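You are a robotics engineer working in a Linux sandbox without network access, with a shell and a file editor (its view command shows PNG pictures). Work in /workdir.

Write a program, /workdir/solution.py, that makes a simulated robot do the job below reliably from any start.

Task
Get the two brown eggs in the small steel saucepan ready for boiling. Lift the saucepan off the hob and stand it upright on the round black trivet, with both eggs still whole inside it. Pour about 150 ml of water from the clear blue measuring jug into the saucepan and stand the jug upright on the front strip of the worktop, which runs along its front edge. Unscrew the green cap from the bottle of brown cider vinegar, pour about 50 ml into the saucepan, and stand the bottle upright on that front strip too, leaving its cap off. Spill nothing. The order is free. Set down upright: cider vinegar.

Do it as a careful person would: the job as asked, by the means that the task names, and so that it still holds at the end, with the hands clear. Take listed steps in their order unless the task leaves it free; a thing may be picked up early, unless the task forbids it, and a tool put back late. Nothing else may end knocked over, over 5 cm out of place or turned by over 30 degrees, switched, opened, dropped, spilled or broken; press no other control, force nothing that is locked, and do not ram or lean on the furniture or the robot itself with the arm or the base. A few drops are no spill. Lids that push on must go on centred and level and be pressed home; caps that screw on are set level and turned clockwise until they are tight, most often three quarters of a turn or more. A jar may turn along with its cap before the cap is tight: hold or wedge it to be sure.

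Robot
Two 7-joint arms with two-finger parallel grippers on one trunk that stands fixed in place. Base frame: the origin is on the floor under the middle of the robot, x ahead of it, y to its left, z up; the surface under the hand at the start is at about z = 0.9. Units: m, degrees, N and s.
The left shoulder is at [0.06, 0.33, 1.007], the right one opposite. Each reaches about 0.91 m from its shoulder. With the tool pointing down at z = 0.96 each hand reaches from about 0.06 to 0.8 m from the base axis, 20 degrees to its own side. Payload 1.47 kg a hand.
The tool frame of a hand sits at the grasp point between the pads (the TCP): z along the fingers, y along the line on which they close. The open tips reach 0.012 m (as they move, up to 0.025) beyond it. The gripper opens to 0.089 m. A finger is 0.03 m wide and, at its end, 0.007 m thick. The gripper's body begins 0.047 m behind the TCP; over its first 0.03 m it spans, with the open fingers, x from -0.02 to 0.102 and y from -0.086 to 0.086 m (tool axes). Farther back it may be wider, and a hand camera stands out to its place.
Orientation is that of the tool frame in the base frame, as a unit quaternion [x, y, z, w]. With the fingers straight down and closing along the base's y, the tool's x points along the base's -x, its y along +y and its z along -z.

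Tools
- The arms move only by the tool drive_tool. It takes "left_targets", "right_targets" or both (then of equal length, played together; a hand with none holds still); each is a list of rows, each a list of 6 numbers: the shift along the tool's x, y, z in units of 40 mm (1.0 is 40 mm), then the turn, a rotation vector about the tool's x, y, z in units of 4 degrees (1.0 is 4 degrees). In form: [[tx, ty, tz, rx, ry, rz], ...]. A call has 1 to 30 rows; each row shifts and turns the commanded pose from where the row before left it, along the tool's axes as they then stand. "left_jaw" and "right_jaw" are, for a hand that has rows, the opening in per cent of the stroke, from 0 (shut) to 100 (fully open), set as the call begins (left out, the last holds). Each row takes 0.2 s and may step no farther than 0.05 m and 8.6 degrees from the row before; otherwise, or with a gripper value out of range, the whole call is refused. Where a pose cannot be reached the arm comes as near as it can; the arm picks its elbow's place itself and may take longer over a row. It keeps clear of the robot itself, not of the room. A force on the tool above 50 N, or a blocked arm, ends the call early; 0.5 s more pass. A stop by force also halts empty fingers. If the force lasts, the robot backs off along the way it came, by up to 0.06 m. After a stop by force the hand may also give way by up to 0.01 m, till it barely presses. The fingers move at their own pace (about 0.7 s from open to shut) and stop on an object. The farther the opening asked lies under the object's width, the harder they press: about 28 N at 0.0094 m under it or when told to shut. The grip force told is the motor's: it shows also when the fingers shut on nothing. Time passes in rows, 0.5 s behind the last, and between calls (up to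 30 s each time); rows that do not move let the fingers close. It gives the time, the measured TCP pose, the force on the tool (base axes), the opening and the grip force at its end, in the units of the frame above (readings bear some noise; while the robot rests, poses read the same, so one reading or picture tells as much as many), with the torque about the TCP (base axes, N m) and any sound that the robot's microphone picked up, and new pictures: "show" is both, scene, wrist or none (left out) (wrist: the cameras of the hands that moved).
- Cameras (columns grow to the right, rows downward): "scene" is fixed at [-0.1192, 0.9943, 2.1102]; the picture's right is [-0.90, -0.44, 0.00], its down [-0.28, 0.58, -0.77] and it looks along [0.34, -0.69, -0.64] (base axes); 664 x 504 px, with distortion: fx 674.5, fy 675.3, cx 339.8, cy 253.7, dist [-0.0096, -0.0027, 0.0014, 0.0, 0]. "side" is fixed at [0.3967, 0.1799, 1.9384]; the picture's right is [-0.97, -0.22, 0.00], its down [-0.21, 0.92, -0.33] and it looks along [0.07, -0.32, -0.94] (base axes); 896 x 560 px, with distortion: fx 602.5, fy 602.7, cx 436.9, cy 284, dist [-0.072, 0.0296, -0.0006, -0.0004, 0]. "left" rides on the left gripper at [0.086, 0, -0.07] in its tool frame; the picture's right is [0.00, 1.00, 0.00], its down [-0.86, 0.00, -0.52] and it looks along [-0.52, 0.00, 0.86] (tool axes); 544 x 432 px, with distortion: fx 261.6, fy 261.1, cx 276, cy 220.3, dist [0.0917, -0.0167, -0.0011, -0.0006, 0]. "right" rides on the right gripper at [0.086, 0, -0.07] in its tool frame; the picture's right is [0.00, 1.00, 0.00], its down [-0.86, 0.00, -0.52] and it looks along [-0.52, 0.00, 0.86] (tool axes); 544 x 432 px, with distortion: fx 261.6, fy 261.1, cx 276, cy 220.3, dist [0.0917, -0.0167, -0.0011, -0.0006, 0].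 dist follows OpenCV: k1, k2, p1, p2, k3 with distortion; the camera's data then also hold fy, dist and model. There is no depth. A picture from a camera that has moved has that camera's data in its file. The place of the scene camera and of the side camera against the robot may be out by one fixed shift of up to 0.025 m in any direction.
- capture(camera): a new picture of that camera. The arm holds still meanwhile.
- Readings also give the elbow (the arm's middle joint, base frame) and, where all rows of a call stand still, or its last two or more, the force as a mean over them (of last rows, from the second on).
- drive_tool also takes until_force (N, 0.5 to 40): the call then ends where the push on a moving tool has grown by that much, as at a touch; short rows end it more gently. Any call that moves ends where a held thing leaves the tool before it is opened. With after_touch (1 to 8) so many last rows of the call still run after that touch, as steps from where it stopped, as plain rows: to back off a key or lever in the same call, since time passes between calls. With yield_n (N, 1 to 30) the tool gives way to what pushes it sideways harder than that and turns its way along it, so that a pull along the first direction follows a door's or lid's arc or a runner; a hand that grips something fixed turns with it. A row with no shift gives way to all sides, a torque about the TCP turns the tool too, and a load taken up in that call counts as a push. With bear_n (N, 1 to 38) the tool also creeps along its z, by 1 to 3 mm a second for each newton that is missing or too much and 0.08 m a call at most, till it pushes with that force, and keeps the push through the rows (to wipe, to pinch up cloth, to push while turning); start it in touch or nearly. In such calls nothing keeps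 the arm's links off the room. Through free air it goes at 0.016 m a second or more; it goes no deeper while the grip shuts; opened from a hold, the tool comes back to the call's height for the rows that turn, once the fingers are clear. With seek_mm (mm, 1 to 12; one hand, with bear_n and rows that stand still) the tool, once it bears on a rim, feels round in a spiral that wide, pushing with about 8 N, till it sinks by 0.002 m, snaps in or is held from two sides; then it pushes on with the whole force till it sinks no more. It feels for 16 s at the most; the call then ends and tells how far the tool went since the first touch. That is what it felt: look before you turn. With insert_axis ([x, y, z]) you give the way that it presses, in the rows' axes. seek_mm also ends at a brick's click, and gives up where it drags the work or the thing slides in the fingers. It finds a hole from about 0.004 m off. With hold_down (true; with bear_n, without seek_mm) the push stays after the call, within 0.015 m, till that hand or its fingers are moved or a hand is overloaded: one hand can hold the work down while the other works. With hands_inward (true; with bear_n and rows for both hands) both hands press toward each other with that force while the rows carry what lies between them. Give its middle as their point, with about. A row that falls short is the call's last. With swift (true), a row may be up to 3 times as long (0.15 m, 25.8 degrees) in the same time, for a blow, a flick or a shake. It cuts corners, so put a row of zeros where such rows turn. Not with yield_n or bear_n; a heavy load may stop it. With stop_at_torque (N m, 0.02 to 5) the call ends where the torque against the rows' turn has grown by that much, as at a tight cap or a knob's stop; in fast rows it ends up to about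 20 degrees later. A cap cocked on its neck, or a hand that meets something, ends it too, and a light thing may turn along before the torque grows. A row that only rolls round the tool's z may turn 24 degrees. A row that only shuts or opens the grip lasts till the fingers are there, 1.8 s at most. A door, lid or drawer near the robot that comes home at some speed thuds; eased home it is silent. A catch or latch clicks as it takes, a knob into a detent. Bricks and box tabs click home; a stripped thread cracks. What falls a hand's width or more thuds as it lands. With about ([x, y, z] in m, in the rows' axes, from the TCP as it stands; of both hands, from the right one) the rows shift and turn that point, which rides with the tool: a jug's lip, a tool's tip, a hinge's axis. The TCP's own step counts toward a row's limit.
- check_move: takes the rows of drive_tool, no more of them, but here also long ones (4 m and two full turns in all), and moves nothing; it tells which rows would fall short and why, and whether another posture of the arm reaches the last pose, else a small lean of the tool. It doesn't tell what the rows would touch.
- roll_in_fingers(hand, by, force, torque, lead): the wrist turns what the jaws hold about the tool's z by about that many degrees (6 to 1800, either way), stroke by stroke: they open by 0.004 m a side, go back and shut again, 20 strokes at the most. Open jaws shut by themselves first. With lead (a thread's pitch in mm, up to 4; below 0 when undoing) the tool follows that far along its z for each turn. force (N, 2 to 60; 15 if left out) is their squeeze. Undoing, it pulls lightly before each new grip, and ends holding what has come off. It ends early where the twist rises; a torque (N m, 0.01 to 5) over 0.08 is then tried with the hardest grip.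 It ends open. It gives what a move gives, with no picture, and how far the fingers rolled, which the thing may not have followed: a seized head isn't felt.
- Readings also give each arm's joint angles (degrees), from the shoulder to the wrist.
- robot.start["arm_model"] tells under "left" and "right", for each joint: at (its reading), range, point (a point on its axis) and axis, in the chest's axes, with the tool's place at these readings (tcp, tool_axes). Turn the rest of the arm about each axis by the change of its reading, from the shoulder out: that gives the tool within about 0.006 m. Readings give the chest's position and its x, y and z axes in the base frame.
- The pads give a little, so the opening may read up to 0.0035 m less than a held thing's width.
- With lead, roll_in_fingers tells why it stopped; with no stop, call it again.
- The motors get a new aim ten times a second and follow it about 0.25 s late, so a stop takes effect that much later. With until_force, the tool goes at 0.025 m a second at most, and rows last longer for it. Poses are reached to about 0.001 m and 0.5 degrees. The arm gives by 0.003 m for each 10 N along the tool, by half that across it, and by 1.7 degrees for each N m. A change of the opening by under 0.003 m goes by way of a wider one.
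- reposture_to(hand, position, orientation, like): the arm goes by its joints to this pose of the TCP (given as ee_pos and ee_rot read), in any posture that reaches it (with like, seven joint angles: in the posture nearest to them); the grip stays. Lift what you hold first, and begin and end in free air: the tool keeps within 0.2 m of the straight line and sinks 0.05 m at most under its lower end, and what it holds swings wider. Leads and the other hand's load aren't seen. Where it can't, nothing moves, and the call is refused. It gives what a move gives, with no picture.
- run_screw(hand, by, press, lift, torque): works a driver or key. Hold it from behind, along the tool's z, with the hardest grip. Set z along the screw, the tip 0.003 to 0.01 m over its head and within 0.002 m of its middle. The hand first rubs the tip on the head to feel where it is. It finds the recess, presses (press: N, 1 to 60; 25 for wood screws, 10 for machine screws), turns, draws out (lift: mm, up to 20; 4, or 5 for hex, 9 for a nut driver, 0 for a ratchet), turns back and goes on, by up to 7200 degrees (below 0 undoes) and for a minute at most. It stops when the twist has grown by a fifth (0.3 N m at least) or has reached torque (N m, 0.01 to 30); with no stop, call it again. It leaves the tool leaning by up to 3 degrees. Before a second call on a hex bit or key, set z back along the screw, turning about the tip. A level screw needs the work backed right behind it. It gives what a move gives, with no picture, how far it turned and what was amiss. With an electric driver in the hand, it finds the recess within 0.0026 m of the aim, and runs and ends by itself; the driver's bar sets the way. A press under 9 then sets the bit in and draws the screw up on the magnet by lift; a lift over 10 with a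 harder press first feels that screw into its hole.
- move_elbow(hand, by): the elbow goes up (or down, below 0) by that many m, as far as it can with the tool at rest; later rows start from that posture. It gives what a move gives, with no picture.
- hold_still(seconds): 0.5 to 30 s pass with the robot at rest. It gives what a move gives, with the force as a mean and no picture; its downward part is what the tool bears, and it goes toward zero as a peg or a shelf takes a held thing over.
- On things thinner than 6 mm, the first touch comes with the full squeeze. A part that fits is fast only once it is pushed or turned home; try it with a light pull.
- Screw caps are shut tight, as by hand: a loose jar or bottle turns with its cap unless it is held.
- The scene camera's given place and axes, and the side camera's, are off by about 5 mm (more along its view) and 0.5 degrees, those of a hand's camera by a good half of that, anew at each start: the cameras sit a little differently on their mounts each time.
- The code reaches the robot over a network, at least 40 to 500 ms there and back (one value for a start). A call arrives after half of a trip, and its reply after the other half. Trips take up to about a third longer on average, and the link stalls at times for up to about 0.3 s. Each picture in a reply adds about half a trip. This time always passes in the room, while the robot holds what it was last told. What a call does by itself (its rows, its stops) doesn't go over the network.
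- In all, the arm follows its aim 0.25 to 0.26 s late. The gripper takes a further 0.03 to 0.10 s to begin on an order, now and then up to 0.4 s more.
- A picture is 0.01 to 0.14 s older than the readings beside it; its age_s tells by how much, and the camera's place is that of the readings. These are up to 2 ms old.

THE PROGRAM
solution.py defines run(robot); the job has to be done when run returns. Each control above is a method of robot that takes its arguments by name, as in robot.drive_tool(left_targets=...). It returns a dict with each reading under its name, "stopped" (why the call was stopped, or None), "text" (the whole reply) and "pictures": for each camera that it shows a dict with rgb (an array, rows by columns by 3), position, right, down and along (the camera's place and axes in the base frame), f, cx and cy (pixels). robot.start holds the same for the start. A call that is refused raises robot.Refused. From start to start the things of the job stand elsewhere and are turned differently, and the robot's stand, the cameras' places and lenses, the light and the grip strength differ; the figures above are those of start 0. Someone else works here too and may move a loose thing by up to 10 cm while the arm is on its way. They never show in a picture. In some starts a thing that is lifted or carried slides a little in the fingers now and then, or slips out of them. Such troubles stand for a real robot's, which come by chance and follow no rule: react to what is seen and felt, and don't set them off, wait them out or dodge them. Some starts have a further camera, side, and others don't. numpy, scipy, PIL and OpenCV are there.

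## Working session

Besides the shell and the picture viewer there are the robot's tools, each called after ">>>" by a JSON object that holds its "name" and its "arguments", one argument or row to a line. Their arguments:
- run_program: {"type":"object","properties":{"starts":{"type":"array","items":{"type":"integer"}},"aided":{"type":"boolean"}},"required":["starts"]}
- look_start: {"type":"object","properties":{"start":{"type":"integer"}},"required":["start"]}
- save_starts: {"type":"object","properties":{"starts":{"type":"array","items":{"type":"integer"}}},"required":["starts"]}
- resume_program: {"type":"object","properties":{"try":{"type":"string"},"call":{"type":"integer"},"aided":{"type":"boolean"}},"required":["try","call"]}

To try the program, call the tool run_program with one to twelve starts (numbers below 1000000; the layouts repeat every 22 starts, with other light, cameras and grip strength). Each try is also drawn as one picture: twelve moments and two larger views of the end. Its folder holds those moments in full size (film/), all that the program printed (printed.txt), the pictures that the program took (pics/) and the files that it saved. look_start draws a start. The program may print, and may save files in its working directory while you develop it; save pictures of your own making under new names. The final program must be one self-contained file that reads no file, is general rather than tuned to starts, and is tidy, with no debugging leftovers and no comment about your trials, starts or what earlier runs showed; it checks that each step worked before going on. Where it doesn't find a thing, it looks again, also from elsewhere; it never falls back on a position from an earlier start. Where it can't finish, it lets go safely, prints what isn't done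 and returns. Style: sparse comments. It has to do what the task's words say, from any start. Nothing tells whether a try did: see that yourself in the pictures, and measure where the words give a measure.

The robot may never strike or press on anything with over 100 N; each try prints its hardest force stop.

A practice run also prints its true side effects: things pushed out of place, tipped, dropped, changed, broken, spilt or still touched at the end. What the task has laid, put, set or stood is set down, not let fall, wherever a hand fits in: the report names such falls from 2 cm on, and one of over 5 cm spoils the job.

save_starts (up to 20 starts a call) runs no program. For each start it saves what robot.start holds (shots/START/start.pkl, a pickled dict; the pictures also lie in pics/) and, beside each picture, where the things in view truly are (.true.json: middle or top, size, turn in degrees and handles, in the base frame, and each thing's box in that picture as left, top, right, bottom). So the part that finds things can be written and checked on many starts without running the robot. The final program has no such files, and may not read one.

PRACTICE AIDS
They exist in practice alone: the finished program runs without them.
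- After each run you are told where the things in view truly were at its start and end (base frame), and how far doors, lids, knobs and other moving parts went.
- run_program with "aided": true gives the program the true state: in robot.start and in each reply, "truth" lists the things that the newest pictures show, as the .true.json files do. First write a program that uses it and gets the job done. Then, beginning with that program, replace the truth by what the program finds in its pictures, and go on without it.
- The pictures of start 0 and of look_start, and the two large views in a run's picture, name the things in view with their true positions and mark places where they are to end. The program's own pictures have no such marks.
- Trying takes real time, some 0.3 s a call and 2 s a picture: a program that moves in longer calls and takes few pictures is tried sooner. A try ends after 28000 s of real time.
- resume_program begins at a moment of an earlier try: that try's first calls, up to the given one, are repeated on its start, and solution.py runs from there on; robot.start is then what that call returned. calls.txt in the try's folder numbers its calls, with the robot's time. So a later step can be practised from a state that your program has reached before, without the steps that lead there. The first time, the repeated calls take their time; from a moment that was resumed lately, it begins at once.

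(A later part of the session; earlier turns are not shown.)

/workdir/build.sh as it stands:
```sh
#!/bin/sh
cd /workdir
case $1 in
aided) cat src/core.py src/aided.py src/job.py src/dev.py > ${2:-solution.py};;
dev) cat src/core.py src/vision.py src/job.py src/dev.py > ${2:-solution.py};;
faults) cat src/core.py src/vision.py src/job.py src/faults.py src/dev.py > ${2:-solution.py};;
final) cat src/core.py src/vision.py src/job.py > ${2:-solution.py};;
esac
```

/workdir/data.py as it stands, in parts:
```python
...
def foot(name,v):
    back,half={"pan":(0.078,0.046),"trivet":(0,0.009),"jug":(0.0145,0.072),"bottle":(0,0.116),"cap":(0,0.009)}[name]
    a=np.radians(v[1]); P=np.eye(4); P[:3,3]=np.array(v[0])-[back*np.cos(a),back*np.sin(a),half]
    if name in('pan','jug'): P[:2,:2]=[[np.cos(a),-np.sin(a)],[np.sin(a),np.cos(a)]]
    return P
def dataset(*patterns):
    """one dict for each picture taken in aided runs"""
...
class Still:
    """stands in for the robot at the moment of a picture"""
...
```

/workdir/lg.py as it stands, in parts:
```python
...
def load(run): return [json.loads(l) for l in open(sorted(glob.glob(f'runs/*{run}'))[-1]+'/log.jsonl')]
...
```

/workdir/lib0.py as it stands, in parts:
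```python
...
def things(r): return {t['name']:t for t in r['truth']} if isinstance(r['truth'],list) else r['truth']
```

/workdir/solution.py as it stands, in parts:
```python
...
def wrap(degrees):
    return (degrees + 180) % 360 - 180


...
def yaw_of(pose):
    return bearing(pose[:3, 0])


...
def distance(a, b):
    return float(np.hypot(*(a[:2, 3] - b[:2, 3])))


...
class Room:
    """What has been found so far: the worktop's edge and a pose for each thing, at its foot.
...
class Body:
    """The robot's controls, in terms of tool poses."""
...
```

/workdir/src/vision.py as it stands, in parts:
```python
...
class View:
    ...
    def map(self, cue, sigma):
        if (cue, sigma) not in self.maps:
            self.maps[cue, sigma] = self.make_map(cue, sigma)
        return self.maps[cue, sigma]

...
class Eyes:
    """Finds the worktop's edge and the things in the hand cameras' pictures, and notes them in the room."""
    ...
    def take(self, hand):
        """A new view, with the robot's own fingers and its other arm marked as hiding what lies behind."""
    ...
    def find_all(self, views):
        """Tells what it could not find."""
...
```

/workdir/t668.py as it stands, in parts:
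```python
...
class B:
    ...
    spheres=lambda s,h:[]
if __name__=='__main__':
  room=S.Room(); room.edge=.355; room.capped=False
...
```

>>> {"name": "run_program", "arguments": {
  "starts": [892,893,894,895,896,897,898,899,900,901,902,904],
  "aided": true
}}

```text
start 892: the program ran to its end; ended at 33 s after 24 calls; force stops 0; side effects: none; picture: runs/015_start892/film.png
truly, at the start (base frame, m): small saucepan middle [0.738, -0.195, 0.996], turned -176.0 degrees; trivet middle [0.386, -0.099, 0.909], turned 89.0 degrees; measuring jug middle [0.402, -0.467, 0.972], turned 52.0 degrees; front worktop strip top [0.385, -0.15, 0.9], turned -90.0 degrees; cider vinegar bottle middle [0.452, 0.067, 1.016], turned 149.0 degrees; lid middle [0.452, 0.067, 1.127], turned 149.0 degrees; back left burner knob middle [0.569, -0.053, 0.916], turned to 0.0 degrees (shut 0.0, open 150.0)
truly, at the end (base frame, m): small saucepan middle [0.738, -0.195, 0.996], turned -176.0 degrees; trivet middle [0.386, -0.099, 0.909], turned 89.0 degrees; measuring jug middle [0.402, -0.467, 0.972], turned 52.0 degrees; front worktop strip top [0.385, -0.15, 0.9], turned -90.0 degrees; cider vinegar bottle middle [0.452, 0.067, 1.016], turned 149.0 degrees; lid middle [0.452, 0.067, 1.127], turned 149.0 degrees; front left burner knob middle [0.569, -0.119, 0.916], turned to 0.0 degrees (shut 0.0, open 150.0); middle burner knob middle [0.569, -0.185, 0.916], turned to 0.0 degrees (shut 0.0, open 150.0); back left burner knob middle [0.569, -0.053, 0.916], turned to 0.0 degrees (shut 0.0, open 150.0); front right burner knob middle [0.569, -0.251, 0.916], turned to 0.0 degrees (shut 0.0, open 150.0); cooker hood light button middle [0.586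, -0.365, 1.69], slid to -0.0 (shut 0.0, open 0.002)
truly, parts that move: back left burner knob turns from 0 (shut) to 150 (open) degrees: 0 at the start, 0 to 0 on the way, 0 at the end; front right burner knob turns from 0 (shut) to 150 (open) degrees: 0 at the start, 0 to 0 on the way, 0 at the end; middle burner knob turns from 0 (shut) to 150 (open) degrees: 0 at the start, 0 to 0 on the way, 0 at the end; back right burner knob turns from 0 (shut) to 150 (open) degrees: 0 at the start, 0 to 0 on the way, 0 at the end; front left burner knob turns from 0 (shut) to 150 (open) degrees: 0 at the start, 0 to 0 on the way, 0 at the end; cooker hood light button slides from 0 (shut) to 2 (open) mm: -0 at the start, -0 to -0 on the way, -0 at the end; cooker hood low fan button slides from 0 (shut) to 2 (open) mm: -0 at the start, -0 to -0 on the way, -0 at the end; cooker hood high fan button slides from 0 (shut) to 2 (open) mm: -0 at the start, -0 to -0 on the way, -0 at the end
Not done: probe

start 893: the program ran to its end; ended at 29 s after 24 calls; force stops 0; side effects: none; picture: runs/015_start893/film.png
truly, at the start (base frame, m): small saucepan middle [0.739, 0.105, 0.996], turned -176.0 degrees; trivet middle [0.353, 0.156, 0.909], turned 65.0 degrees; measuring jug middle [0.401, -0.168, 0.972], turned 10.0 degrees; front worktop strip top [0.385, 0.15, 0.9], turned -90.0 degrees; cider vinegar bottle middle [0.452, 0.332, 1.016], turned -102.0 degrees; lid middle [0.452, 0.332, 1.127], turned -102.0 degrees; back right burner knob middle [0.569, -0.017, 0.916], turned to 0.0 degrees (shut 0.0, open 150.0); front right burner knob middle [0.569, 0.049, 0.916], turned to 0.0 degrees (shut 0.0, open 150.0); middle burner knob middle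 [0.569, 0.115, 0.916], turned to 0.0 degrees (shut 0.0, open 150.0); medium burner cap middle [0.7, -0.091, 0.935], turned -90.0 degrees; medium burner crown middle [0.7, -0.091, 0.926], turned -90.0 degrees; front left burner knob middle [0.569, 0.181, 0.916], turned to 0.0 degrees (shut 0.0, open 150.0)
truly, at the end (base frame, m): small saucepan middle [0.739, 0.105, 0.996], turned -176.0 degrees; trivet middle [0.353, 0.156, 0.909], turned 65.0 degrees; measuring jug middle [0.401, -0.168, 0.972], turned 10.0 degrees; front worktop strip top [0.385, 0.15, 0.9], turned -90.0 degrees; cider vinegar bottle middle [0.452, 0.332, 1.016], turned -102.0 degrees; lid middle [0.452, 0.332, 1.127], turned -102.0 degrees; middle burner knob middle [0.569, 0.115, 0.916], turned to 0.0 degrees (shut 0.0, open 150.0); front left burner knob middle [0.569, 0.181, 0.916], turned to 0.0 degrees (shut 0.0, open 150.0); front right burner knob middle [0.569, 0.049, 0.916], turned to 0.0 degrees (shut 0.0, open 150.0); back left burner knob middle [0.569, 0.247, 0.916], turned to 0.0 degrees (shut 0.0, open 150.0); back right burner knob middle [0.569, -0.017, 0.916], turned to 0.0 degrees (shut 0.0, open 150.0); medium burner cap middle [0.7, -0.091, 0.935], turned -90.0 degrees; medium burner crown middle [0.7, -0.091, 0.926], turned -90.0 degrees
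truly, parts that move: back right burner knob turns from 0 (shut) to 150 (open) degrees: 0 at the start, 0 to 0 on the way, 0 at the end; front right burner knob turns from 0 (shut) to 150 (open) degrees: 0 at the start, 0 to 0 on the way, 0 at the end; middle burner knob turns from 0 (shut) to 150 (open) degrees: 0 at the start, 0 to 0 on the way, 0 at the end; front left burner knob turns from 0 (shut) to 150 (open) degrees: 0 at the start, 0 to 0 on the way, 0 at the end; back left burner knob turns from 0 (shut) to 150 (open) degrees: 0 at the start, 0 to 0 on the way, 0 at the end
Not done: probe

start 894: the program ran to its end; ended at 41 s after 24 calls; force stops 0; side effects: none; picture: runs/015_start894/film.png
truly, at the start (base frame, m): small saucepan middle [0.689, -0.144, 0.996], turned -175.0 degrees; trivet middle [0.285, -0.149, 0.909], turned 100.0 degrees; measuring jug middle [0.374, -0.445, 0.972], turned -113.0 degrees; front worktop strip top [0.335, -0.1, 0.9], turned -90.0 degrees; cider vinegar bottle middle [0.357, 0.062, 1.016], turned 34.0 degrees; lid middle [0.357, 0.062, 1.127], turned 34.0 degrees; front right burner knob middle [0.519, -0.201, 0.916], turned to 0.0 degrees (shut 0.0, open 150.0); back right burner knob middle [0.519, -0.267, 0.916], turned to 0.0 degrees (shut 0.0, open 150.0); middle burner knob middle [0.519, -0.135, 0.916], turned to 0.0 degrees (shut 0.0, open 150.0); front left burner knob middle [0.519, -0.069, 0.916], turned to 0.0 degrees (shut 0.0, open 150.0); back left burner knob middle [0.519, -0.003, 0.916], turned to 0.0 degrees (shut 0.0, open 150.0)
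truly, at the end (base frame, m): small saucepan middle [0.689, -0.144, 0.996], turned -175.0 degrees; trivet middle [0.285, -0.149, 0.909], turned 100.0 degrees; measuring jug middle [0.374, -0.445, 0.972], turned -113.0 degrees; front worktop strip top [0.335, -0.1, 0.9], turned -90.0 degrees; cider vinegar bottle middle [0.357, 0.062, 1.016], turned 34.0 degrees; lid middle [0.357, 0.062, 1.127], turned 34.0 degrees; cooker hood light button middle [0.536, -0.315, 1.69], slid to -0.0 (shut 0.0, open 0.002); middle burner knob middle [0.519, -0.135, 0.916], turned to 0.0 degrees (shut 0.0, open 150.0); front right burner knob middle [0.519, -0.201, 0.916], turned to 0.0 degrees (shut 0.0, open 150.0); front left burner knob middle [0.519, -0.069, 0.916], turned to 0.0 degrees (shut 0.0, open 150.0); small burner cap middle [0.648, 0.068, 0.935], turned -90.0 degrees; back right burner knob middle [0.519, -0.267, 0.916], turned to 0.0 degrees (shut 0.0, open 150.0); egg middle [0.755, -0.098, 0.975], turned 42.0 degrees; small burner crown middle [0.648, 0.069, 0.926], turned -90.0 degrees; back left burner knob middle [0.519, -0.003, 0.916], turned to 0.0 degrees (shut 0.0, open 150.0); egg middle [0.774, -0.164, 0.975], turned 148.0 degrees
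truly, parts that move: front right burner knob turns from 0 (shut) to 150 (open) degrees: 0 at the start, 0 to 0 on the way, 0 at the end; back right burner knob turns from 0 (shut) to 150 (open) degrees: 0 at the start, 0 to 0 on the way, 0 at the end; middle burner knob turns from 0 (shut) to 150 (open) degrees: 0 at the start, 0 to 0 on the way, 0 at the end; front left burner knob turns from 0 (shut) to 150 (open) degrees: 0 at the start, 0 to 0 on the way, 0 at the end; back left burner knob turns from 0 (shut) to 150 (open) degrees: 0 at the start, 0 to 0 on the way, 0 at the end; cooker hood light button slides from 0 (shut) to 2 (open) mm: -0 at the start, -0 to -0 on the way, -0 at the end
Not done: probe

start 895: the program ran to its end; ended at 44 s after 24 calls; force stops 0; side effects: none; picture: runs/015_start895/film.png
truly, at the start (base frame, m): small saucepan middle [0.739, -0.095, 0.996], turned -176.0 degrees; trivet middle [0.361, -0.154, 0.909], turned -35.0 degrees; measuring jug middle [0.415, -0.403, 0.972], turned 22.0 degrees; front worktop strip top [0.385, -0.05, 0.9], turned -90.0 degrees; cider vinegar bottle middle [0.443, 0.119, 1.016], turned -33.0 degrees; lid middle [0.443, 0.119, 1.127], turned -33.0 degrees; back left burner knob middle [0.569, 0.047, 0.916], turned to 0.0 degrees (shut 0.0, open 150.0); front left burner knob middle [0.569, -0.019, 0.916], turned to 0.0 degrees (shut 0.0, open 150.0); middle burner knob middle [0.569, -0.085, 0.916], turned to 0.0 degrees (shut 0.0, open 150.0)
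truly, at the end (base frame, m): small saucepan middle [0.739, -0.095, 0.996], turned -176.0 degrees; trivet middle [0.361, -0.154, 0.909], turned -35.0 degrees; measuring jug middle [0.415, -0.403, 0.972], turned 22.0 degrees; front worktop strip top [0.385, -0.05, 0.9], turned -90.0 degrees; cider vinegar bottle middle [0.443, 0.119, 1.016], turned -33.0 degrees; lid middle [0.443, 0.119, 1.127], turned -33.0 degrees; cooker hood light button middle [0.586, -0.265, 1.69], slid to -0.0 (shut 0.0, open 0.002); front right burner knob middle [0.569, -0.151, 0.916], turned to 0.0 degrees (shut 0.0, open 150.0); middle burner knob middle [0.569, -0.085, 0.916], turned to 0.0 degrees (shut 0.0, open 150.0); back right burner knob middle [0.569, -0.217, 0.916], turned to 0.0 degrees (shut 0.0, open 150.0); back left burner knob middle [0.569, 0.047, 0.916], turned to 0.0 degrees (shut 0.0, open 150.0); front left burner knob middle [0.569, -0.019, 0.916], turned to 0.0 degrees (shut 0.0, open 150.0); small burner cap middle [0.699, 0.118, 0.935], turned -90.0 degrees; small burner crown middle [0.699, 0.118, 0.926], turned -90.0 degrees
truly, parts that move: back left burner knob turns from 0 (shut) to 150 (open) degrees: 0 at the start, 0 to 0 on the way, 0 at the end; front left burner knob turns from 0 (shut) to 150 (open) degrees: 0 at the start, 0 to 0 on the way, 0 at the end; middle burner knob turns from 0 (shut) to 150 (open) degrees: 0 at the start, 0 to 0 on the way, 0 at the end; back right burner knob turns from 0 (shut) to 150 (open) degrees: 0 at the start, 0 to 0 on the way, 0 at the end; front right burner knob turns from 0 (shut) to 150 (open) degrees: 0 at the start, 0 to 0 on the way, 0 at the end; cooker hood light button slides from 0 (shut) to 2 (open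) mm: -0 at the start, -0 to -0 on the way, -0 at the end
Not done: probe

start 896: the program ran to its end; ended at 35 s after 24 calls; force stops 0; side effects: none; picture: runs/015_start896/film.png
truly, at the start (base frame, m): small saucepan middle [0.839, 0.105, 0.996], turned -176.0 degrees; trivet middle [0.438, 0.147, 0.909], turned 95.0 degrees; measuring jug middle [0.538, -0.133, 0.972], turned -11.0 degrees; front worktop strip top [0.485, 0.15, 0.9], turned -90.0 degrees; cider vinegar bottle middle [0.552, 0.317, 1.016], turned -46.0 degrees; lid middle [0.552, 0.317, 1.127], turned -46.0 degrees; back right burner knob middle [0.669, -0.017, 0.916], turned to 0.0 degrees (shut 0.0, open 150.0); front right burner knob middle [0.669, 0.049, 0.916], turned to 0.0 degrees (shut 0.0, open 150.0); middle burner knob middle [0.669, 0.115, 0.916], turned to 0.0 degrees (shut 0.0, open 150.0)
truly, at the end (base frame, m): small saucepan middle [0.839, 0.105, 0.996], turned -176.0 degrees; trivet middle [0.438, 0.147, 0.909], turned 95.0 degrees; measuring jug middle [0.538, -0.133, 0.972], turned -11.0 degrees; front worktop strip top [0.485, 0.15, 0.9], turned -90.0 degrees; cider vinegar bottle middle [0.552, 0.317, 1.016], turned -46.0 degrees; lid middle [0.552, 0.317, 1.127], turned -46.0 degrees; cooker hood high fan button middle [0.686, -0.15, 1.69], slid to -0.0 (shut 0.0, open 0.002); cooker hood low fan button middle [0.686, -0.115, 1.69], slid to -0.0 (shut 0.0, open 0.002); cooker hood light button middle [0.686, -0.065, 1.69], slid to -0.0 (shut 0.0, open 0.002); middle burner knob middle [0.669, 0.115, 0.916], turned to 0.0 degrees (shut 0.0, open 150.0); front left burner knob middle [0.669, 0.181, 0.916], turned to 0.0 degrees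 (shut 0.0, open 150.0)
truly, parts that move: back right burner knob turns from 0 (shut) to 150 (open) degrees: 0 at the start, 0 to 0 on the way, 0 at the end; front right burner knob turns from 0 (shut) to 150 (open) degrees: 0 at the start, 0 to 0 on the way, 0 at the end; middle burner knob turns from 0 (shut) to 150 (open) degrees: 0 at the start, 0 to 0 on the way, 0 at the end; back left burner knob turns from 0 (shut) to 150 (open) degrees: 0 at the start, 0 to 0 on the way, 0 at the end; front left burner knob turns from 0 (shut) to 150 (open) degrees: 0 at the start, 0 to 0 on the way, 0 at the end; cooker hood high fan button slides from 0 (shut) to 2 (open) mm: -0 at the start, -0 to -0 on the way, -0 at the end; cooker hood low fan button slides from 0 (shut) to 2 (open) mm: -0 at the start, -0 to -0 on the way, -0 at the end; cooker hood light button slides from 0 (shut) to 2 (open) mm: -0 at the start, -0 to -0 on the way, -0 at the end
Not done: probe

start 897: the program ran to its end; ended at 40 s after 24 calls; force stops 0; side effects: none; picture: runs/015_start897/film.png
truly, at the start (base frame, m): small saucepan middle [0.839, 0.105, 0.996], turned -176.0 degrees; trivet middle [0.542, 0.046, 0.909], turned 89.0 degrees; measuring jug middle [0.538, -0.196, 0.972], turned 61.0 degrees; front worktop strip top [0.485, 0.15, 0.9], turned -90.0 degrees; cider vinegar bottle middle [0.508, 0.357, 1.016], turned 146.0 degrees; lid middle [0.508, 0.357, 1.127], turned 146.0 degrees; back right burner knob middle [0.669, -0.017, 0.916], turned to 0.0 degrees (shut 0.0, open 150.0); front right burner knob middle [0.669, 0.049, 0.916], turned to 0.0 degrees (shut 0.0, open 150.0); middle burner knob middle [0.669, 0.115, 0.916], turned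 to 0.0 degrees (shut 0.0, open 150.0)
truly, at the end (base frame, m): small saucepan middle [0.839, 0.105, 0.996], turned -176.0 degrees; trivet middle [0.542, 0.046, 0.909], turned 89.0 degrees; measuring jug middle [0.538, -0.196, 0.972], turned 61.0 degrees; front worktop strip top [0.485, 0.15, 0.9], turned -90.0 degrees; cider vinegar bottle middle [0.508, 0.357, 1.016], turned 146.0 degrees; lid middle [0.508, 0.357, 1.127], turned 146.0 degrees; cooker hood high fan button middle [0.686, -0.15, 1.69], slid to -0.0 (shut 0.0, open 0.002); cooker hood low fan button middle [0.686, -0.115, 1.69], slid to -0.0 (shut 0.0, open 0.002); cooker hood light button middle [0.686, -0.065, 1.69], slid to -0.0 (shut 0.0, open 0.002); middle burner knob middle [0.669, 0.115, 0.916], turned to 0.0 degrees (shut 0.0, open 150.0); front left burner knob middle [0.669, 0.181, 0.916], turned to 0.0 degrees (shut 0.0, open 150.0)
truly, parts that move: back right burner knob turns from 0 (shut) to 150 (open) degrees: 0 at the start, 0 to 0 on the way, 0 at the end; front right burner knob turns from 0 (shut) to 150 (open) degrees: 0 at the start, 0 to 0 on the way, 0 at the end; middle burner knob turns from 0 (shut) to 150 (open) degrees: 0 at the start, 0 to 0 on the way, 0 at the end; back left burner knob turns from 0 (shut) to 150 (open) degrees: 0 at the start, 0 to 0 on the way, 0 at the end; front left burner knob turns from 0 (shut) to 150 (open) degrees: 0 at the start, 0 to 0 on the way, 0 at the end; cooker hood high fan button slides from 0 (shut) to 2 (open) mm: -0 at the start, -0 to -0 on the way, -0 at the end; cooker hood low fan button slides from 0 (shut) to 2 (open) mm: -0 at the start, -0 to -0 on the way, -0 at the end; cooker hood light button slides from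 0 (shut) to 2 (open) mm: -0 at the start, -0 to -0 on the way, -0 at the end
Not done: probe

start 898: the program ran to its end; ended at 35 s after 24 calls; force stops 0; side effects: none; picture: runs/015_start898/film.png
truly, at the start (base frame, m): small saucepan middle [0.839, 0.105, 0.996], turned -176.0 degrees; trivet middle [0.452, 0.062, 0.909], turned 133.0 degrees; measuring jug middle [0.51, -0.195, 0.972], turned -90.0 degrees; front worktop strip top [0.485, 0.15, 0.9], turned -90.0 degrees; cider vinegar bottle middle [0.497, 0.315, 1.016], turned 15.0 degrees; lid middle [0.497, 0.315, 1.127], turned 15.0 degrees
truly, at the end (base frame, m): small saucepan middle [0.839, 0.105, 0.996], turned -176.0 degrees; trivet middle [0.452, 0.062, 0.909], turned 133.0 degrees; measuring jug middle [0.51, -0.195, 0.972], turned -90.0 degrees; front worktop strip top [0.485, 0.15, 0.9], turned -90.0 degrees; cider vinegar bottle middle [0.497, 0.315, 1.016], turned 15.0 degrees; lid middle [0.497, 0.315, 1.127], turned 15.0 degrees; cooker hood high fan button middle [0.686, -0.15, 1.69], slid to -0.0 (shut 0.0, open 0.002); cooker hood low fan button middle [0.686, -0.115, 1.69], slid to -0.0 (shut 0.0, open 0.002); cooker hood light button middle [0.686, -0.065, 1.69], slid to -0.0 (shut 0.0, open 0.002); middle burner knob middle [0.669, 0.115, 0.916], turned to 0.0 degrees (shut 0.0, open 150.0); front left burner knob middle [0.669, 0.181, 0.916], turned to 0.0 degrees (shut 0.0, open 150.0)
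truly, parts that move: back left burner knob turns from 0 (shut) to 150 (open) degrees: 0 at the start, 0 to 0 on the way, 0 at the end; front left burner knob turns from 0 (shut) to 150 (open) degrees: 0 at the start, 0 to 0 on the way, 0 at the end; middle burner knob turns from 0 (shut) to 150 (open) degrees: 0 at the start, 0 to 0 on the way, 0 at the end; cooker hood high fan button slides from 0 (shut) to 2 (open) mm: -0 at the start, -0 to -0 on the way, -0 at the end; cooker hood low fan button slides from 0 (shut) to 2 (open) mm: -0 at the start, -0 to -0 on the way, -0 at the end; cooker hood light button slides from 0 (shut) to 2 (open) mm: -0 at the start, -0 to -0 on the way, -0 at the end
Not done: probe

start 899: the program ran to its end; ended at 30 s after 24 calls; force stops 0; side effects: none; picture: runs/015_start899/film.png
truly, at the start (base frame, m): small saucepan middle [0.689, -0.144, 0.996], turned -175.0 degrees; trivet middle [0.364, -0.127, 0.909], turned -84.0 degrees; measuring jug middle [0.378, -0.436, 0.972], turned -163.0 degrees; front worktop strip top [0.335, -0.1, 0.9], turned -90.0 degrees; cider vinegar bottle middle [0.398, 0.049, 1.016], turned 61.0 degrees; lid middle [0.398, 0.049, 1.127], turned 61.0 degrees; front right burner knob middle [0.519, -0.201, 0.916], turned to 0.0 degrees (shut 0.0, open 150.0); back right burner knob middle [0.519, -0.267, 0.916], turned to 0.0 degrees (shut 0.0, open 150.0); back left burner knob middle [0.519, -0.003, 0.916], turned to 0.0 degrees (shut 0.0, open 150.0); middle burner knob middle [0.519, -0.135, 0.916], turned to 0.0 degrees (shut 0.0, open 150.0); front left burner knob middle [0.519, -0.069, 0.916], turned to 0.0 degrees (shut 0.0, open 150.0)
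truly, at the end (base frame, m): small saucepan middle [0.689, -0.144, 0.996], turned -175.0 degrees; trivet middle [0.364, -0.127, 0.909], turned -84.0 degrees; measuring jug middle [0.378, -0.436, 0.972], turned -163.0 degrees; front worktop strip top [0.335, -0.1, 0.9], turned -90.0 degrees; cider vinegar bottle middle [0.398, 0.049, 1.016], turned 61.0 degrees; lid middle [0.398, 0.049, 1.127], turned 61.0 degrees; middle burner knob middle [0.519, -0.135, 0.916], turned to 0.0 degrees (shut 0.0, open 150.0); front right burner knob middle [0.519, -0.201, 0.916], turned to 0.0 degrees (shut 0.0, open 150.0); front left burner knob middle [0.519, -0.069, 0.916], turned to 0.0 degrees (shut 0.0, open 150.0); small burner cap middle [0.648, 0.068, 0.935], turned -90.0 degrees; small burner crown middle [0.648, 0.069, 0.926], turned -90.0 degrees; back right burner knob middle [0.519, -0.267, 0.916], turned to 0.0 degrees (shut 0.0, open 150.0); egg middle [0.755, -0.098, 0.975], turned 42.0 degrees; back left burner knob middle [0.519, -0.003, 0.916], turned to 0.0 degrees (shut 0.0, open 150.0); egg middle [0.774, -0.164, 0.975], turned 148.0 degrees
truly, parts that move: front right burner knob turns from 0 (shut) to 150 (open) degrees: 0 at the start, 0 to 0 on the way, 0 at the end; back right burner knob turns from 0 (shut) to 150 (open) degrees: 0 at the start, 0 to 0 on the way, 0 at the end; back left burner knob turns from 0 (shut) to 150 (open) degrees: 0 at the start, 0 to 0 on the way, 0 at the end; middle burner knob turns from 0 (shut) to 150 (open) degrees: 0 at the start, 0 to 0 on the way, 0 at the end; front left burner knob turns from 0 (shut) to 150 (open) degrees: 0 at the start, 0 to 0 on the way, 0 at the end
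Not done: probe

start 900: the program ran to its end; ended at 36 s after 24 calls; force stops 0; side effects: none; picture: runs/015_start900/film.png
truly, at the start (base frame, m): small saucepan middle [0.839, 0.105, 0.996], turned -176.0 degrees; trivet middle [0.549, 0.08, 0.909], turned 11.0 degrees; measuring jug middle [0.542, -0.142, 0.972], turned -33.0 degrees; front worktop strip top [0.485, 0.15, 0.9], turned -90.0 degrees; cider vinegar bottle middle [0.554, 0.308, 1.016], turned -143.0 degrees; lid middle [0.554, 0.308, 1.127], turned -143.0 degrees
truly, at the end (base frame, m): small saucepan middle [0.839, 0.105, 0.996], turned -176.0 degrees; trivet middle [0.549, 0.08, 0.909], turned 11.0 degrees; measuring jug middle [0.542, -0.142, 0.972], turned -33.0 degrees; front worktop strip top [0.485, 0.15, 0.9], turned -90.0 degrees; cider vinegar bottle middle [0.554, 0.308, 1.016], turned -143.0 degrees; lid middle [0.554, 0.308, 1.127], turned -143.0 degrees; middle burner knob middle [0.669, 0.115, 0.916], turned to 0.0 degrees (shut 0.0, open 150.0); front left burner knob middle [0.669, 0.181, 0.916], turned to 0.0 degrees (shut 0.0, open 150.0)
truly, parts that move: back left burner knob turns from 0 (shut) to 150 (open) degrees: 0 at the start, 0 to 0 on the way, 0 at the end; front left burner knob turns from 0 (shut) to 150 (open) degrees: 0 at the start, 0 to 0 on the way, 0 at the end; middle burner knob turns from 0 (shut) to 150 (open) degrees: 0 at the start, 0 to 0 on the way, 0 at the end
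Not done: probe

start 901: the program ran to its end; ended at 30 s after 24 calls; force stops 0; side effects: none; picture: runs/015_start901/film.png
truly, at the start (base frame, m): small saucepan middle [0.789, 0.105, 0.996], turned -176.0 degrees; trivet middle [0.439, 0.191, 0.909], turned 7.0 degrees; measuring jug middle [0.501, -0.167, 0.972], turned 118.0 degrees; front worktop strip top [0.435, 0.15, 0.9], turned -90.0 degrees; cider vinegar bottle middle [0.465, 0.368, 1.016], turned 13.0 degrees; lid middle [0.465, 0.368, 1.127], turned 13.0 degrees; back right burner knob middle [0.619, -0.017, 0.916], turned to 0.0 degrees (shut 0.0, open 150.0); front right burner knob middle [0.619, 0.049, 0.916], turned to 0.0 degrees (shut 0.0, open 150.0); middle burner knob middle [0.619, 0.115, 0.916], turned to 0.0 degrees (shut 0.0, open 150.0); medium burner cap middle [0.75, -0.091, 0.935], turned -90.0 degrees; front left burner knob middle [0.619, 0.181, 0.916], turned to 0.0 degrees (shut 0.0, open 150.0); medium burner crown middle [0.75, -0.091, 0.926], turned -90.0 degrees
truly, at the end (base frame, m): small saucepan middle [0.789, 0.105, 0.996], turned -176.0 degrees; trivet middle [0.439, 0.191, 0.909], turned 7.0 degrees; measuring jug middle [0.501, -0.167, 0.972], turned 118.0 degrees; front worktop strip top [0.435, 0.15, 0.9], turned -90.0 degrees; cider vinegar bottle middle [0.465, 0.368, 1.016], turned 13.0 degrees; lid middle [0.465, 0.368, 1.127], turned 13.0 degrees; cooker hood light button middle [0.636, -0.065, 1.69], slid to -0.0 (shut 0.0, open 0.002); middle burner knob middle [0.619, 0.115, 0.916], turned to 0.0 degrees (shut 0.0, open 150.0); front left burner knob middle [0.619, 0.181, 0.916], turned to 0.0 degrees (shut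 0.0, open 150.0); front right burner knob middle [0.619, 0.049, 0.916], turned to 0.0 degrees (shut 0.0, open 150.0); back left burner knob middle [0.619, 0.247, 0.916], turned to 0.0 degrees (shut 0.0, open 150.0); back right burner knob middle [0.619, -0.017, 0.916], turned to 0.0 degrees (shut 0.0, open 150.0)
truly, parts that move: back right burner knob turns from 0 (shut) to 150 (open) degrees: 0 at the start, 0 to 0 on the way, 0 at the end; front right burner knob turns from 0 (shut) to 150 (open) degrees: 0 at the start, 0 to 0 on the way, 0 at the end; middle burner knob turns from 0 (shut) to 150 (open) degrees: 0 at the start, 0 to 0 on the way, 0 at the end; front left burner knob turns from 0 (shut) to 150 (open) degrees: 0 at the start, 0 to 0 on the way, 0 at the end; back left burner knob turns from 0 (shut) to 150 (open) degrees: 0 at the start, 0 to 0 on the way, 0 at the end; cooker hood light button slides from 0 (shut) to 2 (open) mm: -0 at the start, -0 to -0 on the way, -0 at the end
Not done: probe

start 902: the program ran to its end; ended at 30 s after 24 calls; force stops 0; side effects: none; picture: runs/015_start902/film.png
truly, at the start (base frame, m): small saucepan middle [0.739, -0.095, 0.996], turned -176.0 degrees; trivet middle [0.405, -0.092, 0.909], turned 65.0 degrees; measuring jug middle [0.411, -0.405, 0.972], turned -29.0 degrees; front worktop strip top [0.385, -0.05, 0.9], turned -90.0 degrees; cider vinegar bottle middle [0.402, 0.121, 1.016], turned -124.0 degrees; lid middle [0.402, 0.121, 1.127], turned -124.0 degrees; back left burner knob middle [0.569, 0.047, 0.916], turned to 0.0 degrees (shut 0.0, open 150.0); front left burner knob middle [0.569, -0.019, 0.916], turned to 0.0 degrees (shut 0.0, open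 150.0); middle burner knob middle [0.569, -0.085, 0.916], turned to 0.0 degrees (shut 0.0, open 150.0)
truly, at the end (base frame, m): small saucepan middle [0.739, -0.095, 0.996], turned -176.0 degrees; trivet middle [0.405, -0.092, 0.909], turned 65.0 degrees; measuring jug middle [0.411, -0.405, 0.972], turned -29.0 degrees; front worktop strip top [0.385, -0.05, 0.9], turned -90.0 degrees; cider vinegar bottle middle [0.402, 0.121, 1.016], turned -124.0 degrees; lid middle [0.402, 0.121, 1.127], turned -124.0 degrees; cooker hood light button middle [0.586, -0.265, 1.69], slid to -0.0 (shut 0.0, open 0.002); cooker hood low fan button middle [0.586, -0.315, 1.69], slid to -0.0 (shut 0.0, open 0.002); front right burner knob middle [0.569, -0.151, 0.916], turned to 0.0 degrees (shut 0.0, open 150.0); middle burner knob middle [0.569, -0.085, 0.916], turned to 0.0 degrees (shut 0.0, open 150.0); back right burner knob middle [0.569, -0.217, 0.916], turned to 0.0 degrees (shut 0.0, open 150.0); back left burner knob middle [0.569, 0.047, 0.916], turned to 0.0 degrees (shut 0.0, open 150.0); front left burner knob middle [0.569, -0.019, 0.916], turned to 0.0 degrees (shut 0.0, open 150.0); small burner cap middle [0.699, 0.118, 0.935], turned -90.0 degrees; small burner crown middle [0.699, 0.118, 0.926], turned -90.0 degrees
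truly, parts that move: back left burner knob turns from 0 (shut) to 150 (open) degrees: 0 at the start, 0 to 0 on the way, 0 at the end; front left burner knob turns from 0 (shut) to 150 (open) degrees: 0 at the start, 0 to 0 on the way, 0 at the end; middle burner knob turns from 0 (shut) to 150 (open) degrees: 0 at the start, 0 to 0 on the way, 0 at the end; back right burner knob turns from 0 (shut) to 150 (open) degrees: 0 at the start, 0 to 0 on the way, 0 at the end; front right burner knob turns from 0 (shut) to 150 (open) degrees: 0 at the start, 0 to 0 on the way, 0 at the end; cooker hood light button slides from 0 (shut) to 2 (open) mm: -0 at the start, -0 to -0 on the way, -0 at the end; cooker hood low fan button slides from 0 (shut) to 2 (open) mm: -0 at the start, -0 to -0 on the way, -0 at the end
Not done: probe

start 904: the program ran to its end; ended at 33 s after 24 calls; force stops 0; side effects: none; picture: runs/015_start904/film.png
truly, at the start (base frame, m): small saucepan middle [0.839, -0.095, 0.996], turned -176.0 degrees; trivet middle [0.434, -0.081, 0.909], turned 82.0 degrees; measuring jug middle [0.563, -0.317, 0.972], turned 0.0 degrees; front worktop strip top [0.485, -0.05, 0.9], turned -90.0 degrees; cider vinegar bottle middle [0.496, 0.117, 1.016], turned 25.0 degrees; lid middle [0.496, 0.117, 1.127], turned 25.0 degrees
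truly, at the end (base frame, m): small saucepan middle [0.839, -0.095, 0.996], turned -176.0 degrees; trivet middle [0.434, -0.081, 0.909], turned 82.0 degrees; measuring jug middle [0.563, -0.317, 0.972], turned 0.0 degrees; front worktop strip top [0.485, -0.05, 0.9], turned -90.0 degrees; cider vinegar bottle middle [0.496, 0.117, 1.016], turned 25.0 degrees; lid middle [0.496, 0.117, 1.127], turned 25.0 degrees; front right burner knob middle [0.669, -0.151, 0.916], turned to 0.0 degrees (shut 0.0, open 150.0); middle burner knob middle [0.669, -0.085, 0.916], turned to 0.0 degrees (shut 0.0, open 150.0); back right burner knob middle [0.669, -0.217, 0.916], turned to 0.0 degrees (shut 0.0, open 150.0)
truly, parts that move: back right burner knob turns from 0 (shut) to 150 (open) degrees: 0 at the start, 0 to 0 on the way, 0 at the end; front right burner knob turns from 0 (shut) to 150 (open) degrees: 0 at the start, 0 to 0 on the way, 0 at the end; middle burner knob turns from 0 (shut) to 150 (open) degrees: 0 at the start, 0 to 0 on the way, 0 at the end
Not done: probe
```

```bash
cd /workdir; export OMP_NUM_THREADS=1 OPENBLAS_NUM_THREADS=1; ./build.sh final; md5sum solution.py
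cat > tsur.py <<'EOF'
"""survey candidates (true and best false) on the probe's pictures and on run 013's first and last surveys"""
import sys,re,pickle
from t668 import *
import data
from multiprocessing import Pool
def cases():
    D=data.dataset('014_*','015_*'); out=[]; lay={}
    for run in sorted({d['run'] for d in D}):
        ds=[d for d in D if d['run']==run]; lay[ds[0]['start']%22]=ds[0]
        for k in range(3): out.append(dict(tag=f'{run[-3:]}/{k}',kind=f'place{k}',ds=ds[4*k:4*k+4],things=ds[0]['things'],edge=ds[0]['edge'],capped=True))
    for n in range(702,714):
        fs=sorted((f for f in glob.glob(f'runs/013_start{n}/pics/*.png') if '/000_' not in f),key=lambda f:int(f.split('/')[-1].split('_')[0])); l=lay[n%22]
        out.append(dict(tag=f'{n}/0',kind='place0',fs=fs[:4],things=l['things'],edge=l['edge'],capped=True))
        if n in END:
            e=END[n]; th=dict(trivet=l['things']['trivet'],**{k:data.foot(k,([*v[:2],z],v[2] if len(v)>2 else 0)) for (k,z),v in zip((('pan',.964),('jug',.972),('bottle',1.016),('cap',.909)),e)})
            out.append(dict(tag=f'{n}/end',kind='end',fs=fs[-4:],things=th,edge=l['edge'],capped=False))
    return out
END={702:((.48,.058,-165),(.468,-.199,-161),(.484,.319),(.483,.519)),703:((.367,.146,-151),(.419,-.075,159),(.434,.441),(.436,.602)),704:((.338,-.073,166),(.394,-.412,-56),(.386,.163),(.385,.359)),
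705:((.412,-.013,-179),(.442,-.333,-61),(.434,.202),(.435,.4)),707:((.385,.099,-165),(.491,-.172,-57),(.481,.363),(.482,.6)),708:((.436,.163,-165),(.477,-.138,-128),(.482,.444),(.482,.601)),
709:((.415,-.008,-166),(.497,-.292,-54),(.487,.285),(.487,.522)),710:((.417,.014,-165),(.443,-.254,-60),(.439,.274),(.436,.479)),711:((.407,.08,-164),(.443,-.172,-60),(.435,.319),(.434,.521)),
712:((.468,.176,-165),(.479,-.134,-130),(.485,.441),(.483,.641)),713:((.356,.106,-150),(.367,-.116,160),(.383,.356),(.38,.521))}
def views_of(c,room):
    if 'fs' in c: return [S.Eyes(B(f,.06),room).take('right') for f in c['fs']]
    return [S.Eyes(S.Body(data.Still(d)),room).take(d['hand']) for d in c['ds']]
bm=S.best_match; seen=[]
def spy(ms): seen.append(ms); return bm(ms)
S.best_match=spy
def one(c):
    room=S.Room(); room.capped=c['capped']; views=views_of(c,room); seen.clear(); missing=S.Eyes(None,room).find_all(views)
    r=dict(tag=c['tag'],kind=c['kind'],missing=missing,edge=None if room.edge is None else room.edge-c['edge'],things={})
    for name,ms in zip(S.THINGS,seen):
        T=c['things'][name]; got=room.things.get(name)
        r['things'][name]=dict(err=None if got is None else (S.distance(got,T),abs(S.wrap(S.yaw_of(got)-S.yaw_of(T)))*(name in S.HANDLED)),
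            ms=[(S.distance(m.foot,T)<.03,m.sure,m.score,m.agreement,m.sight,m.foot[:3,3]-[c['edge'],0,0]) for m in ms])
    return r
def report(R):
    for kind in sorted({r['kind'] for r in R}):
        rs=[r for r in R if r['kind']==kind]; e=[abs(r['edge']) for r in rs if r['edge'] is not None]; print(kind,len(rs),'edge',len(e),'max err %.0f'%(max(e)*1000))
        for name in S.THINGS:
            ts=[(r['tag'],r['things'][name]) for r in rs if name in r['things']]
            if not ts: continue
            errs=np.array([t['err'] for _,t in ts if t['err'] and t['err'][0]<.03]); tr=np.array([max([m[2:5] for m in t['ms'] if m[0]],default=(np.nan,)*3) for _,t in ts]); fa=np.array([np.max([m[2:5] for m in t['ms'] if not m[0] and m[4]>.35] or [(0,0,0)],0) for _,t in ts])
            print('  %-7s err mm med %.0f max %.0f yaw %.0f | true min score %.2f agree %.2f sight %.2f | false max score %.2f agree %.2f | ratio %.2f'%(name,np.median(errs[:,0])*1000,errs[:,0].max()*1000,errs[:,1].max(),*np.nanmin(tr,0),*fa.max(0)[:2],np.nanmax(fa[:,0]/tr[:,0])),
                  'missing',[g for g,t in ts if not t['err']],'WRONG',[g for g,t in ts if t['err'] and t['err'][0]>=.03])
if __name__=='__main__':
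    R=Pool(2).map(one,[c for c in cases() if len(sys.argv)<2 or c['kind'] in sys.argv[1:]],1); pickle.dump(R,open('tmp/sur.pkl','wb')); report(R)
EOF
time timeout 570 python tsur.py
```

```text
de4d0a8165a18ccdd8fea3952e816093  solution.py
end 11 edge 11 max err 3
  trivet  err mm med 4 max 10 yaw 0 | true min score 0.82 agree 0.52 sight 2.23 | false max score 0.49 agree 0.37 | ratio 0.44 missing [] WRONG []
  pan     err mm med 4 max 6 yaw 2 | true min score 1.39 agree 0.89 sight 1.76 | false max score 0.80 agree 0.71 | ratio 0.45 missing [] WRONG []
  jug     err mm med 2 max 4 yaw 1 | true min score 0.50 agree 0.83 sight 0.77 | false max score 0.30 agree 0.47 | ratio 0.34 missing [] WRONG []
  bottle  err mm med 2 max 9 yaw 0 | true min score 0.16 agree 0.40 sight 0.78 | false max score 0.42 agree 0.47 | ratio 1.85 missing ['713/end'] WRONG []
  cap     err mm med 5 max 7 yaw 0 | true min score 0.05 agree 0.28 sight 0.53 | false max score 0.27 agree 0.56 | ratio 0.39 missing ['703/end', '707/end', '708/end', '712/end'] WRONG []
place0 36 edge 36 max err 9
  trivet  err mm med 4 max 7 yaw 0 | true min score 0.79 agree 0.61 sight 1.57 | false max score 0.13 agree 0.35 | ratio 0.15 missing [] WRONG []
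  pan     err mm med 3 max 8 yaw 105 | true min score 1.17 agree 0.78 sight 1.97 | false max score 1.00 agree 0.67 | ratio 0.81 missing [] WRONG []
  jug     err mm med 2 max 7 yaw 2 | true min score 0.49 agree 0.76 sight 0.68 | false max score 0.40 agree 0.49 | ratio 0.65 missing [] WRONG []
  bottle  err mm med 2 max 9 yaw 0 | true min score 0.58 agree 0.69 sight 0.85 | false max score 0.38 agree 0.43 | ratio 0.60 missing [] WRONG []
place1 24 edge 24 max err 5
  trivet  err mm med 5 max 9 yaw 0 | true min score 0.49 agree 0.56 sight 1.04 | false max score 0.19 agree 0.29 | ratio 0.26 missing [] WRONG []
  pan     err mm med 5 max 11 yaw 99 | true min score 0.83 agree 0.75 sight 1.18 | false max score 0.83 agree 0.72 | ratio 0.96 missing [] WRONG []
  jug     err mm med 3 max 9 yaw 2 | true min score 0.77 agree 0.72 sight 1.30 | false max score 0.42 agree 0.43 | ratio 0.42 missing [] WRONG []
  bottle  err mm med 4 max 8 yaw 0 | true min score 0.36 agree 0.68 sight 0.59 | false max score 0.32 agree 0.50 | ratio 0.83 missing [] WRONG []
place2 24 edge 24 max err 11
  trivet  err mm med 5 max 9 yaw 0 | true min score 0.68 agree 0.65 sight 1.32 | false max score 0.21 agree 0.51 | ratio 0.12 missing [] WRONG []
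  pan     err mm med 3 max 7 yaw 1 | true min score 1.83 agree 0.92 sight 2.50 | false max score 1.26 agree 0.66 | ratio 0.49 missing [] WRONG []
  jug     err mm med 3 max 8 yaw 2 | true min score 0.34 agree 0.82 sight 0.46 | false max score 0.37 agree 0.51 | ratio 0.37 missing [] WRONG []
  bottle  err mm med 2 max 10 yaw 0 | true min score 0.63 agree 0.74 sight 1.02 | false max score 0.36 agree 0.66 | ratio 0.57 missing [] WRONG []
real	4m41.014s
user	8m59.552s
sys	0m10.888s
```

```bash
cd /workdir; export OMP_NUM_THREADS=1 OPENBLAS_NUM_THREADS=1
python - <<'EOF'
import pickle,numpy as np
np.set_printoptions(precision=2,suppress=True)
R=pickle.load(open('tmp/sur.pkl','rb'))
for r in R:
    t=r['things']['pan']; tr=max(m[2:5] for m in t['ms'] if m[0]); f=max((m for m in t['ms'] if not m[0]),key=lambda m:m[2]); fs=[m for m in t['ms'] if not m[0] and m[1]]
    if t['err'][1]>4 or f[2]/tr[0]>.55 or fs: print(r['tag'],'yaw err %.0f'%t['err'][1],'true',np.array(tr),'false',f[1],np.array(f[2:5]),f[5],'| sure false',[(np.array(m[2:5]),m[5]) for m in fs if m is not f][:1])
EOF
```

```text
880/0 yaw err 1 true [1.84 0.93 2.53] false True [0.41 0.6  1.01] [0.6  0.6  0.95] | sure false []
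881/0 yaw err 1 true [1.7  0.93 2.35] false False [0.59 0.45 2.38] [ 0.21 -0.29  0.9 ] | sure false [(array([0.38, 0.61, 0.93]), array([0.57, 0.64, 0.95]))]
881/1 yaw err 2 true [1.24 0.89 1.79] false False [0.76 0.6  1.92] [0.33 0.6  0.9 ] | sure false []
882/0 yaw err 0 true [1.53 0.9  2.19] false False [0.49 0.43 2.17] [ 0.21 -0.33  0.9 ] | sure false [(array([0.39, 0.66, 0.84]), array([0.57, 0.59, 0.95]))]
883/0 yaw err 8 true [1.3  0.8  2.18] false False [0.5  0.4  2.56] [0.11 0.14 0.92] | sure false []
884/1 yaw err 98 true [0.88 0.75 1.6 ] false False [0.57 0.5  1.87] [0.14 0.22 0.92] | sure false []
885/0 yaw err 7 true [1.28 0.78 2.19] false False [0.92 0.54 2.69] [ 0.17 -0.21  0.9 ] | sure false []
885/1 yaw err 99 true [0.97 0.75 1.76] false True [0.77 0.61 1.88] [0.12 0.08 0.92] | sure false []
886/1 yaw err 3 true [1.25 0.86 1.88] false False [0.66 0.57 1.79] [0.32 0.68 0.9 ] | sure false [(array([0.4 , 0.63, 0.94]), array([0.56, 0.74, 0.95]))]
887/0 yaw err 5 true [1.58 0.87 2.36] false False [0.68 0.45 2.69] [0.17 0.13 0.92] | sure false []
887/1 yaw err 1 true [1.02 0.89 1.47] false False [0.57 0.54 1.66] [0.32 0.73 0.9 ] | sure false []
888/1 yaw err 1 true [0.88 0.86 1.32] false False [0.57 0.51 1.85] [0.17 0.23 0.92] | sure false []
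890/0 yaw err 0 true [1.73 0.93 2.38] false False [0.62 0.57 1.67] [0.33 0.58 0.9 ] | sure false [(array([0.38, 0.61, 0.93]), array([0.57, 0.64, 0.95]))]
890/1 yaw err 0 true [1.26 0.88 1.85] false True [0.79 0.62 1.91] [0.33 0.6  0.9 ] | sure false [(array([0.45, 0.62, 1.08]), array([ 0.1 , -0.13,  0.92]))]
890/2 yaw err 1 true [1.98 0.92 2.74] false False [0.62 0.52 1.9 ] [ 0.2  -0.33  0.9 ] | sure false [(array([0.37, 0.62, 0.88]), array([0.39, 0.55, 0.95]))]
891/0 yaw err 0 true [1.53 0.9  2.2 ] false False [0.63 0.58 1.66] [0.32 0.53 0.9 ] | sure false [(array([0.39, 0.66, 0.85]), array([0.57, 0.58, 0.95]))]
891/1 yaw err 1 true [1.11 0.89 1.61] false False [0.7  0.59 1.79] [0.32 0.53 0.9 ] | sure false []
892/0 yaw err 1 true [1.45 0.94 1.97] false False [0.54 0.49 1.86] [0.4  0.42 0.95] | sure false [(array([0.4 , 0.63, 0.93]), array([0.59, 0.51, 0.95]))]
892/1 yaw err 1 true [0.83 0.9  1.18] false False [0.79 0.6  2.  ] [0.32 0.45 0.9 ] | sure false []
893/1 yaw err 1 true [1.16 0.95 1.54] false False [0.59 0.58 1.54] [0.33 0.73 0.9 ] | sure false [(array([0.35, 0.64, 0.79]), array([0.1 , 0.2 , 0.92]))]
894/0 yaw err 1 true [1.95 0.92 2.71] false False [0.68 0.4  3.32] [ 0.51 -0.06  0.95] | sure false [(array([0.4 , 0.63, 0.92]), array([0.6 , 0.55, 0.95]))]
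894/1 yaw err 3 true [1.   0.9  1.43] false True [0.83 0.61 2.  ] [0.33 0.49 0.9 ] | sure false []
894/2 yaw err 1 true [2.85 0.98 3.67] false False [0.67 0.4  3.45] [ 0.56 -0.07  0.95] | sure false [(array([0.42, 0.66, 0.9 ]), array([0.58, 0.55, 0.95]))]
895/0 yaw err 1 true [1.92 0.95 2.57] false False [0.55 0.57 1.49] [0.39 0.51 0.95] | sure false [(array([0.39, 0.61, 0.95]), array([0.59, 0.59, 0.95]))]
895/1 yaw err 1 true [1.15 0.94 1.56] false True [0.81 0.6  2.  ] [0.33 0.53 0.9 ] | sure false [(array([0.41, 0.72, 0.79]), array([ 0.1 , -0.2 ,  0.92]))]
895/2 yaw err 1 true [2.45 0.97 3.2 ] false False [1.16 0.53 3.54] [ 0.51 -0.08  0.95] | sure false [(array([0.51, 0.61, 1.26]), array([0.4 , 0.5 , 0.95]))]
896/0 yaw err 7 true [1.27 0.79 2.16] false False [0.49 0.35 3.4 ] [ 0.18 -0.11  0.9 ] | sure false []
896/1 yaw err 1 true [1.02 0.85 1.56] false False [0.59 0.59 1.53] [0.08 0.19 0.92] | sure false []
897/0 yaw err 7 true [1.24 0.78 2.14] false False [1.   0.55 2.89] [ 0.19 -0.21  0.9 ] | sure false []
897/1 yaw err 2 true [0.98 0.84 1.53] false False [0.8  0.59 2.08] [0.16 0.1  0.92] | sure false []
898/1 yaw err 1 true [0.95 0.81 1.56] false False [0.56 0.5  1.87] [ 0.17 -0.13  0.9 ] | sure false []
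899/1 yaw err 6 true [0.96 0.87 1.43] false False [0.74 0.59 1.88] [ 0.19 -0.43  0.9 ] | sure false []
899/2 yaw err 1 true [2.82 0.97 3.65] false False [1.26 0.52 3.97] [ 0.51 -0.11  0.95] | sure false [(array([0.38, 0.63, 0.89]), array([0.58, 0.55, 0.95]))]
901/1 yaw err 2 true [1.05 0.91 1.48] false True [0.6  0.69 1.23] [0.13 0.23 0.92] | sure false []
902/0 yaw err 1 true [1.92 0.95 2.56] false False [0.57 0.5  1.92] [0.33 0.53 0.9 ] | sure false [(array([0.37, 0.63, 0.87]), array([0.59, 0.59, 0.95]))]
902/1 yaw err 1 true [1.14 0.93 1.56] false False [0.8 0.6 2. ] [0.33 0.54 0.9 ] | sure false []
902/2 yaw err 1 true [2.42 0.95 3.23] false False [1.12 0.51 3.66] [ 0.51 -0.08  0.95] | sure false [(array([0.52, 0.64, 1.19]), array([0.4 , 0.5 , 0.95]))]
904/0 yaw err 105 true [1.17 0.78 2.  ] false False [0.45 0.34 3.1 ] [0.18 0.12 0.9 ] | sure false [(array([0.39, 0.67, 0.83]), array([0.57, 0.59, 0.95]))]
904/1 yaw err 1 true [0.95 0.82 1.55] false False [0.61 0.56 1.7 ] [0.33 0.55 0.9 ] | sure false []
702/end yaw err 1 true [2.37 0.93 3.23] false False [0.56 0.41 2.7 ] [ 0.14 -0.18  0.9 ] | sure false [(array([0.25, 0.61, 0.6 ]), array([0.41, 0.64, 0.95]))]
704/end yaw err 2 true [1.39 0.99 1.76] false False [0.44 0.52 1.39] [0.43 0.5  0.95] | sure false [(array([0.35, 0.71, 0.69]), array([0.56, 0.62, 0.95]))]
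705/end yaw err 0 true [1.74 0.92 2.42] false True [0.55 0.63 1.27] [ 0.13 -0.34  0.9 ] | sure false []
706/0 yaw err 1 true [1.44 0.86 2.18] false False [0.6  0.57 1.62] [0.33 0.53 0.9 ] | sure false [(array([0.39, 0.67, 0.83]), array([0.57, 0.6 , 0.95]))]
708/0 yaw err 0 true [1.5  0.9  2.15] false False [0.47 0.41 2.29] [0.16 0.19 0.92] | sure false [(array([0.19, 0.62, 0.44]), array([0.41, 0.68, 0.95]))]
709/0 yaw err 0 true [1.51 0.9  2.16] false False [0.85 0.5  2.8 ] [ 0.18 -0.21  0.9 ] | sure false [(array([0.41, 0.62, 0.98]), array([0.49, 0.64, 0.95]))]
709/end yaw err 1 true [1.76 0.93 2.4 ] false False [0.68 0.58 1.82] [ 0.14 -0.29  0.9 ] | sure false [(array([0.41, 0.61, 1.  ]), array([0.49, 0.64, 0.95]))]
710/end yaw err 1 true [1.7  0.89 2.48] false True [0.76 0.62 1.81] [ 0.13 -0.25  0.9 ] | sure false []
711/0 yaw err 7 true [1.5  0.83 2.38] false False [0.62 0.45 2.49] [0.17 0.12 0.92] | sure false []
```

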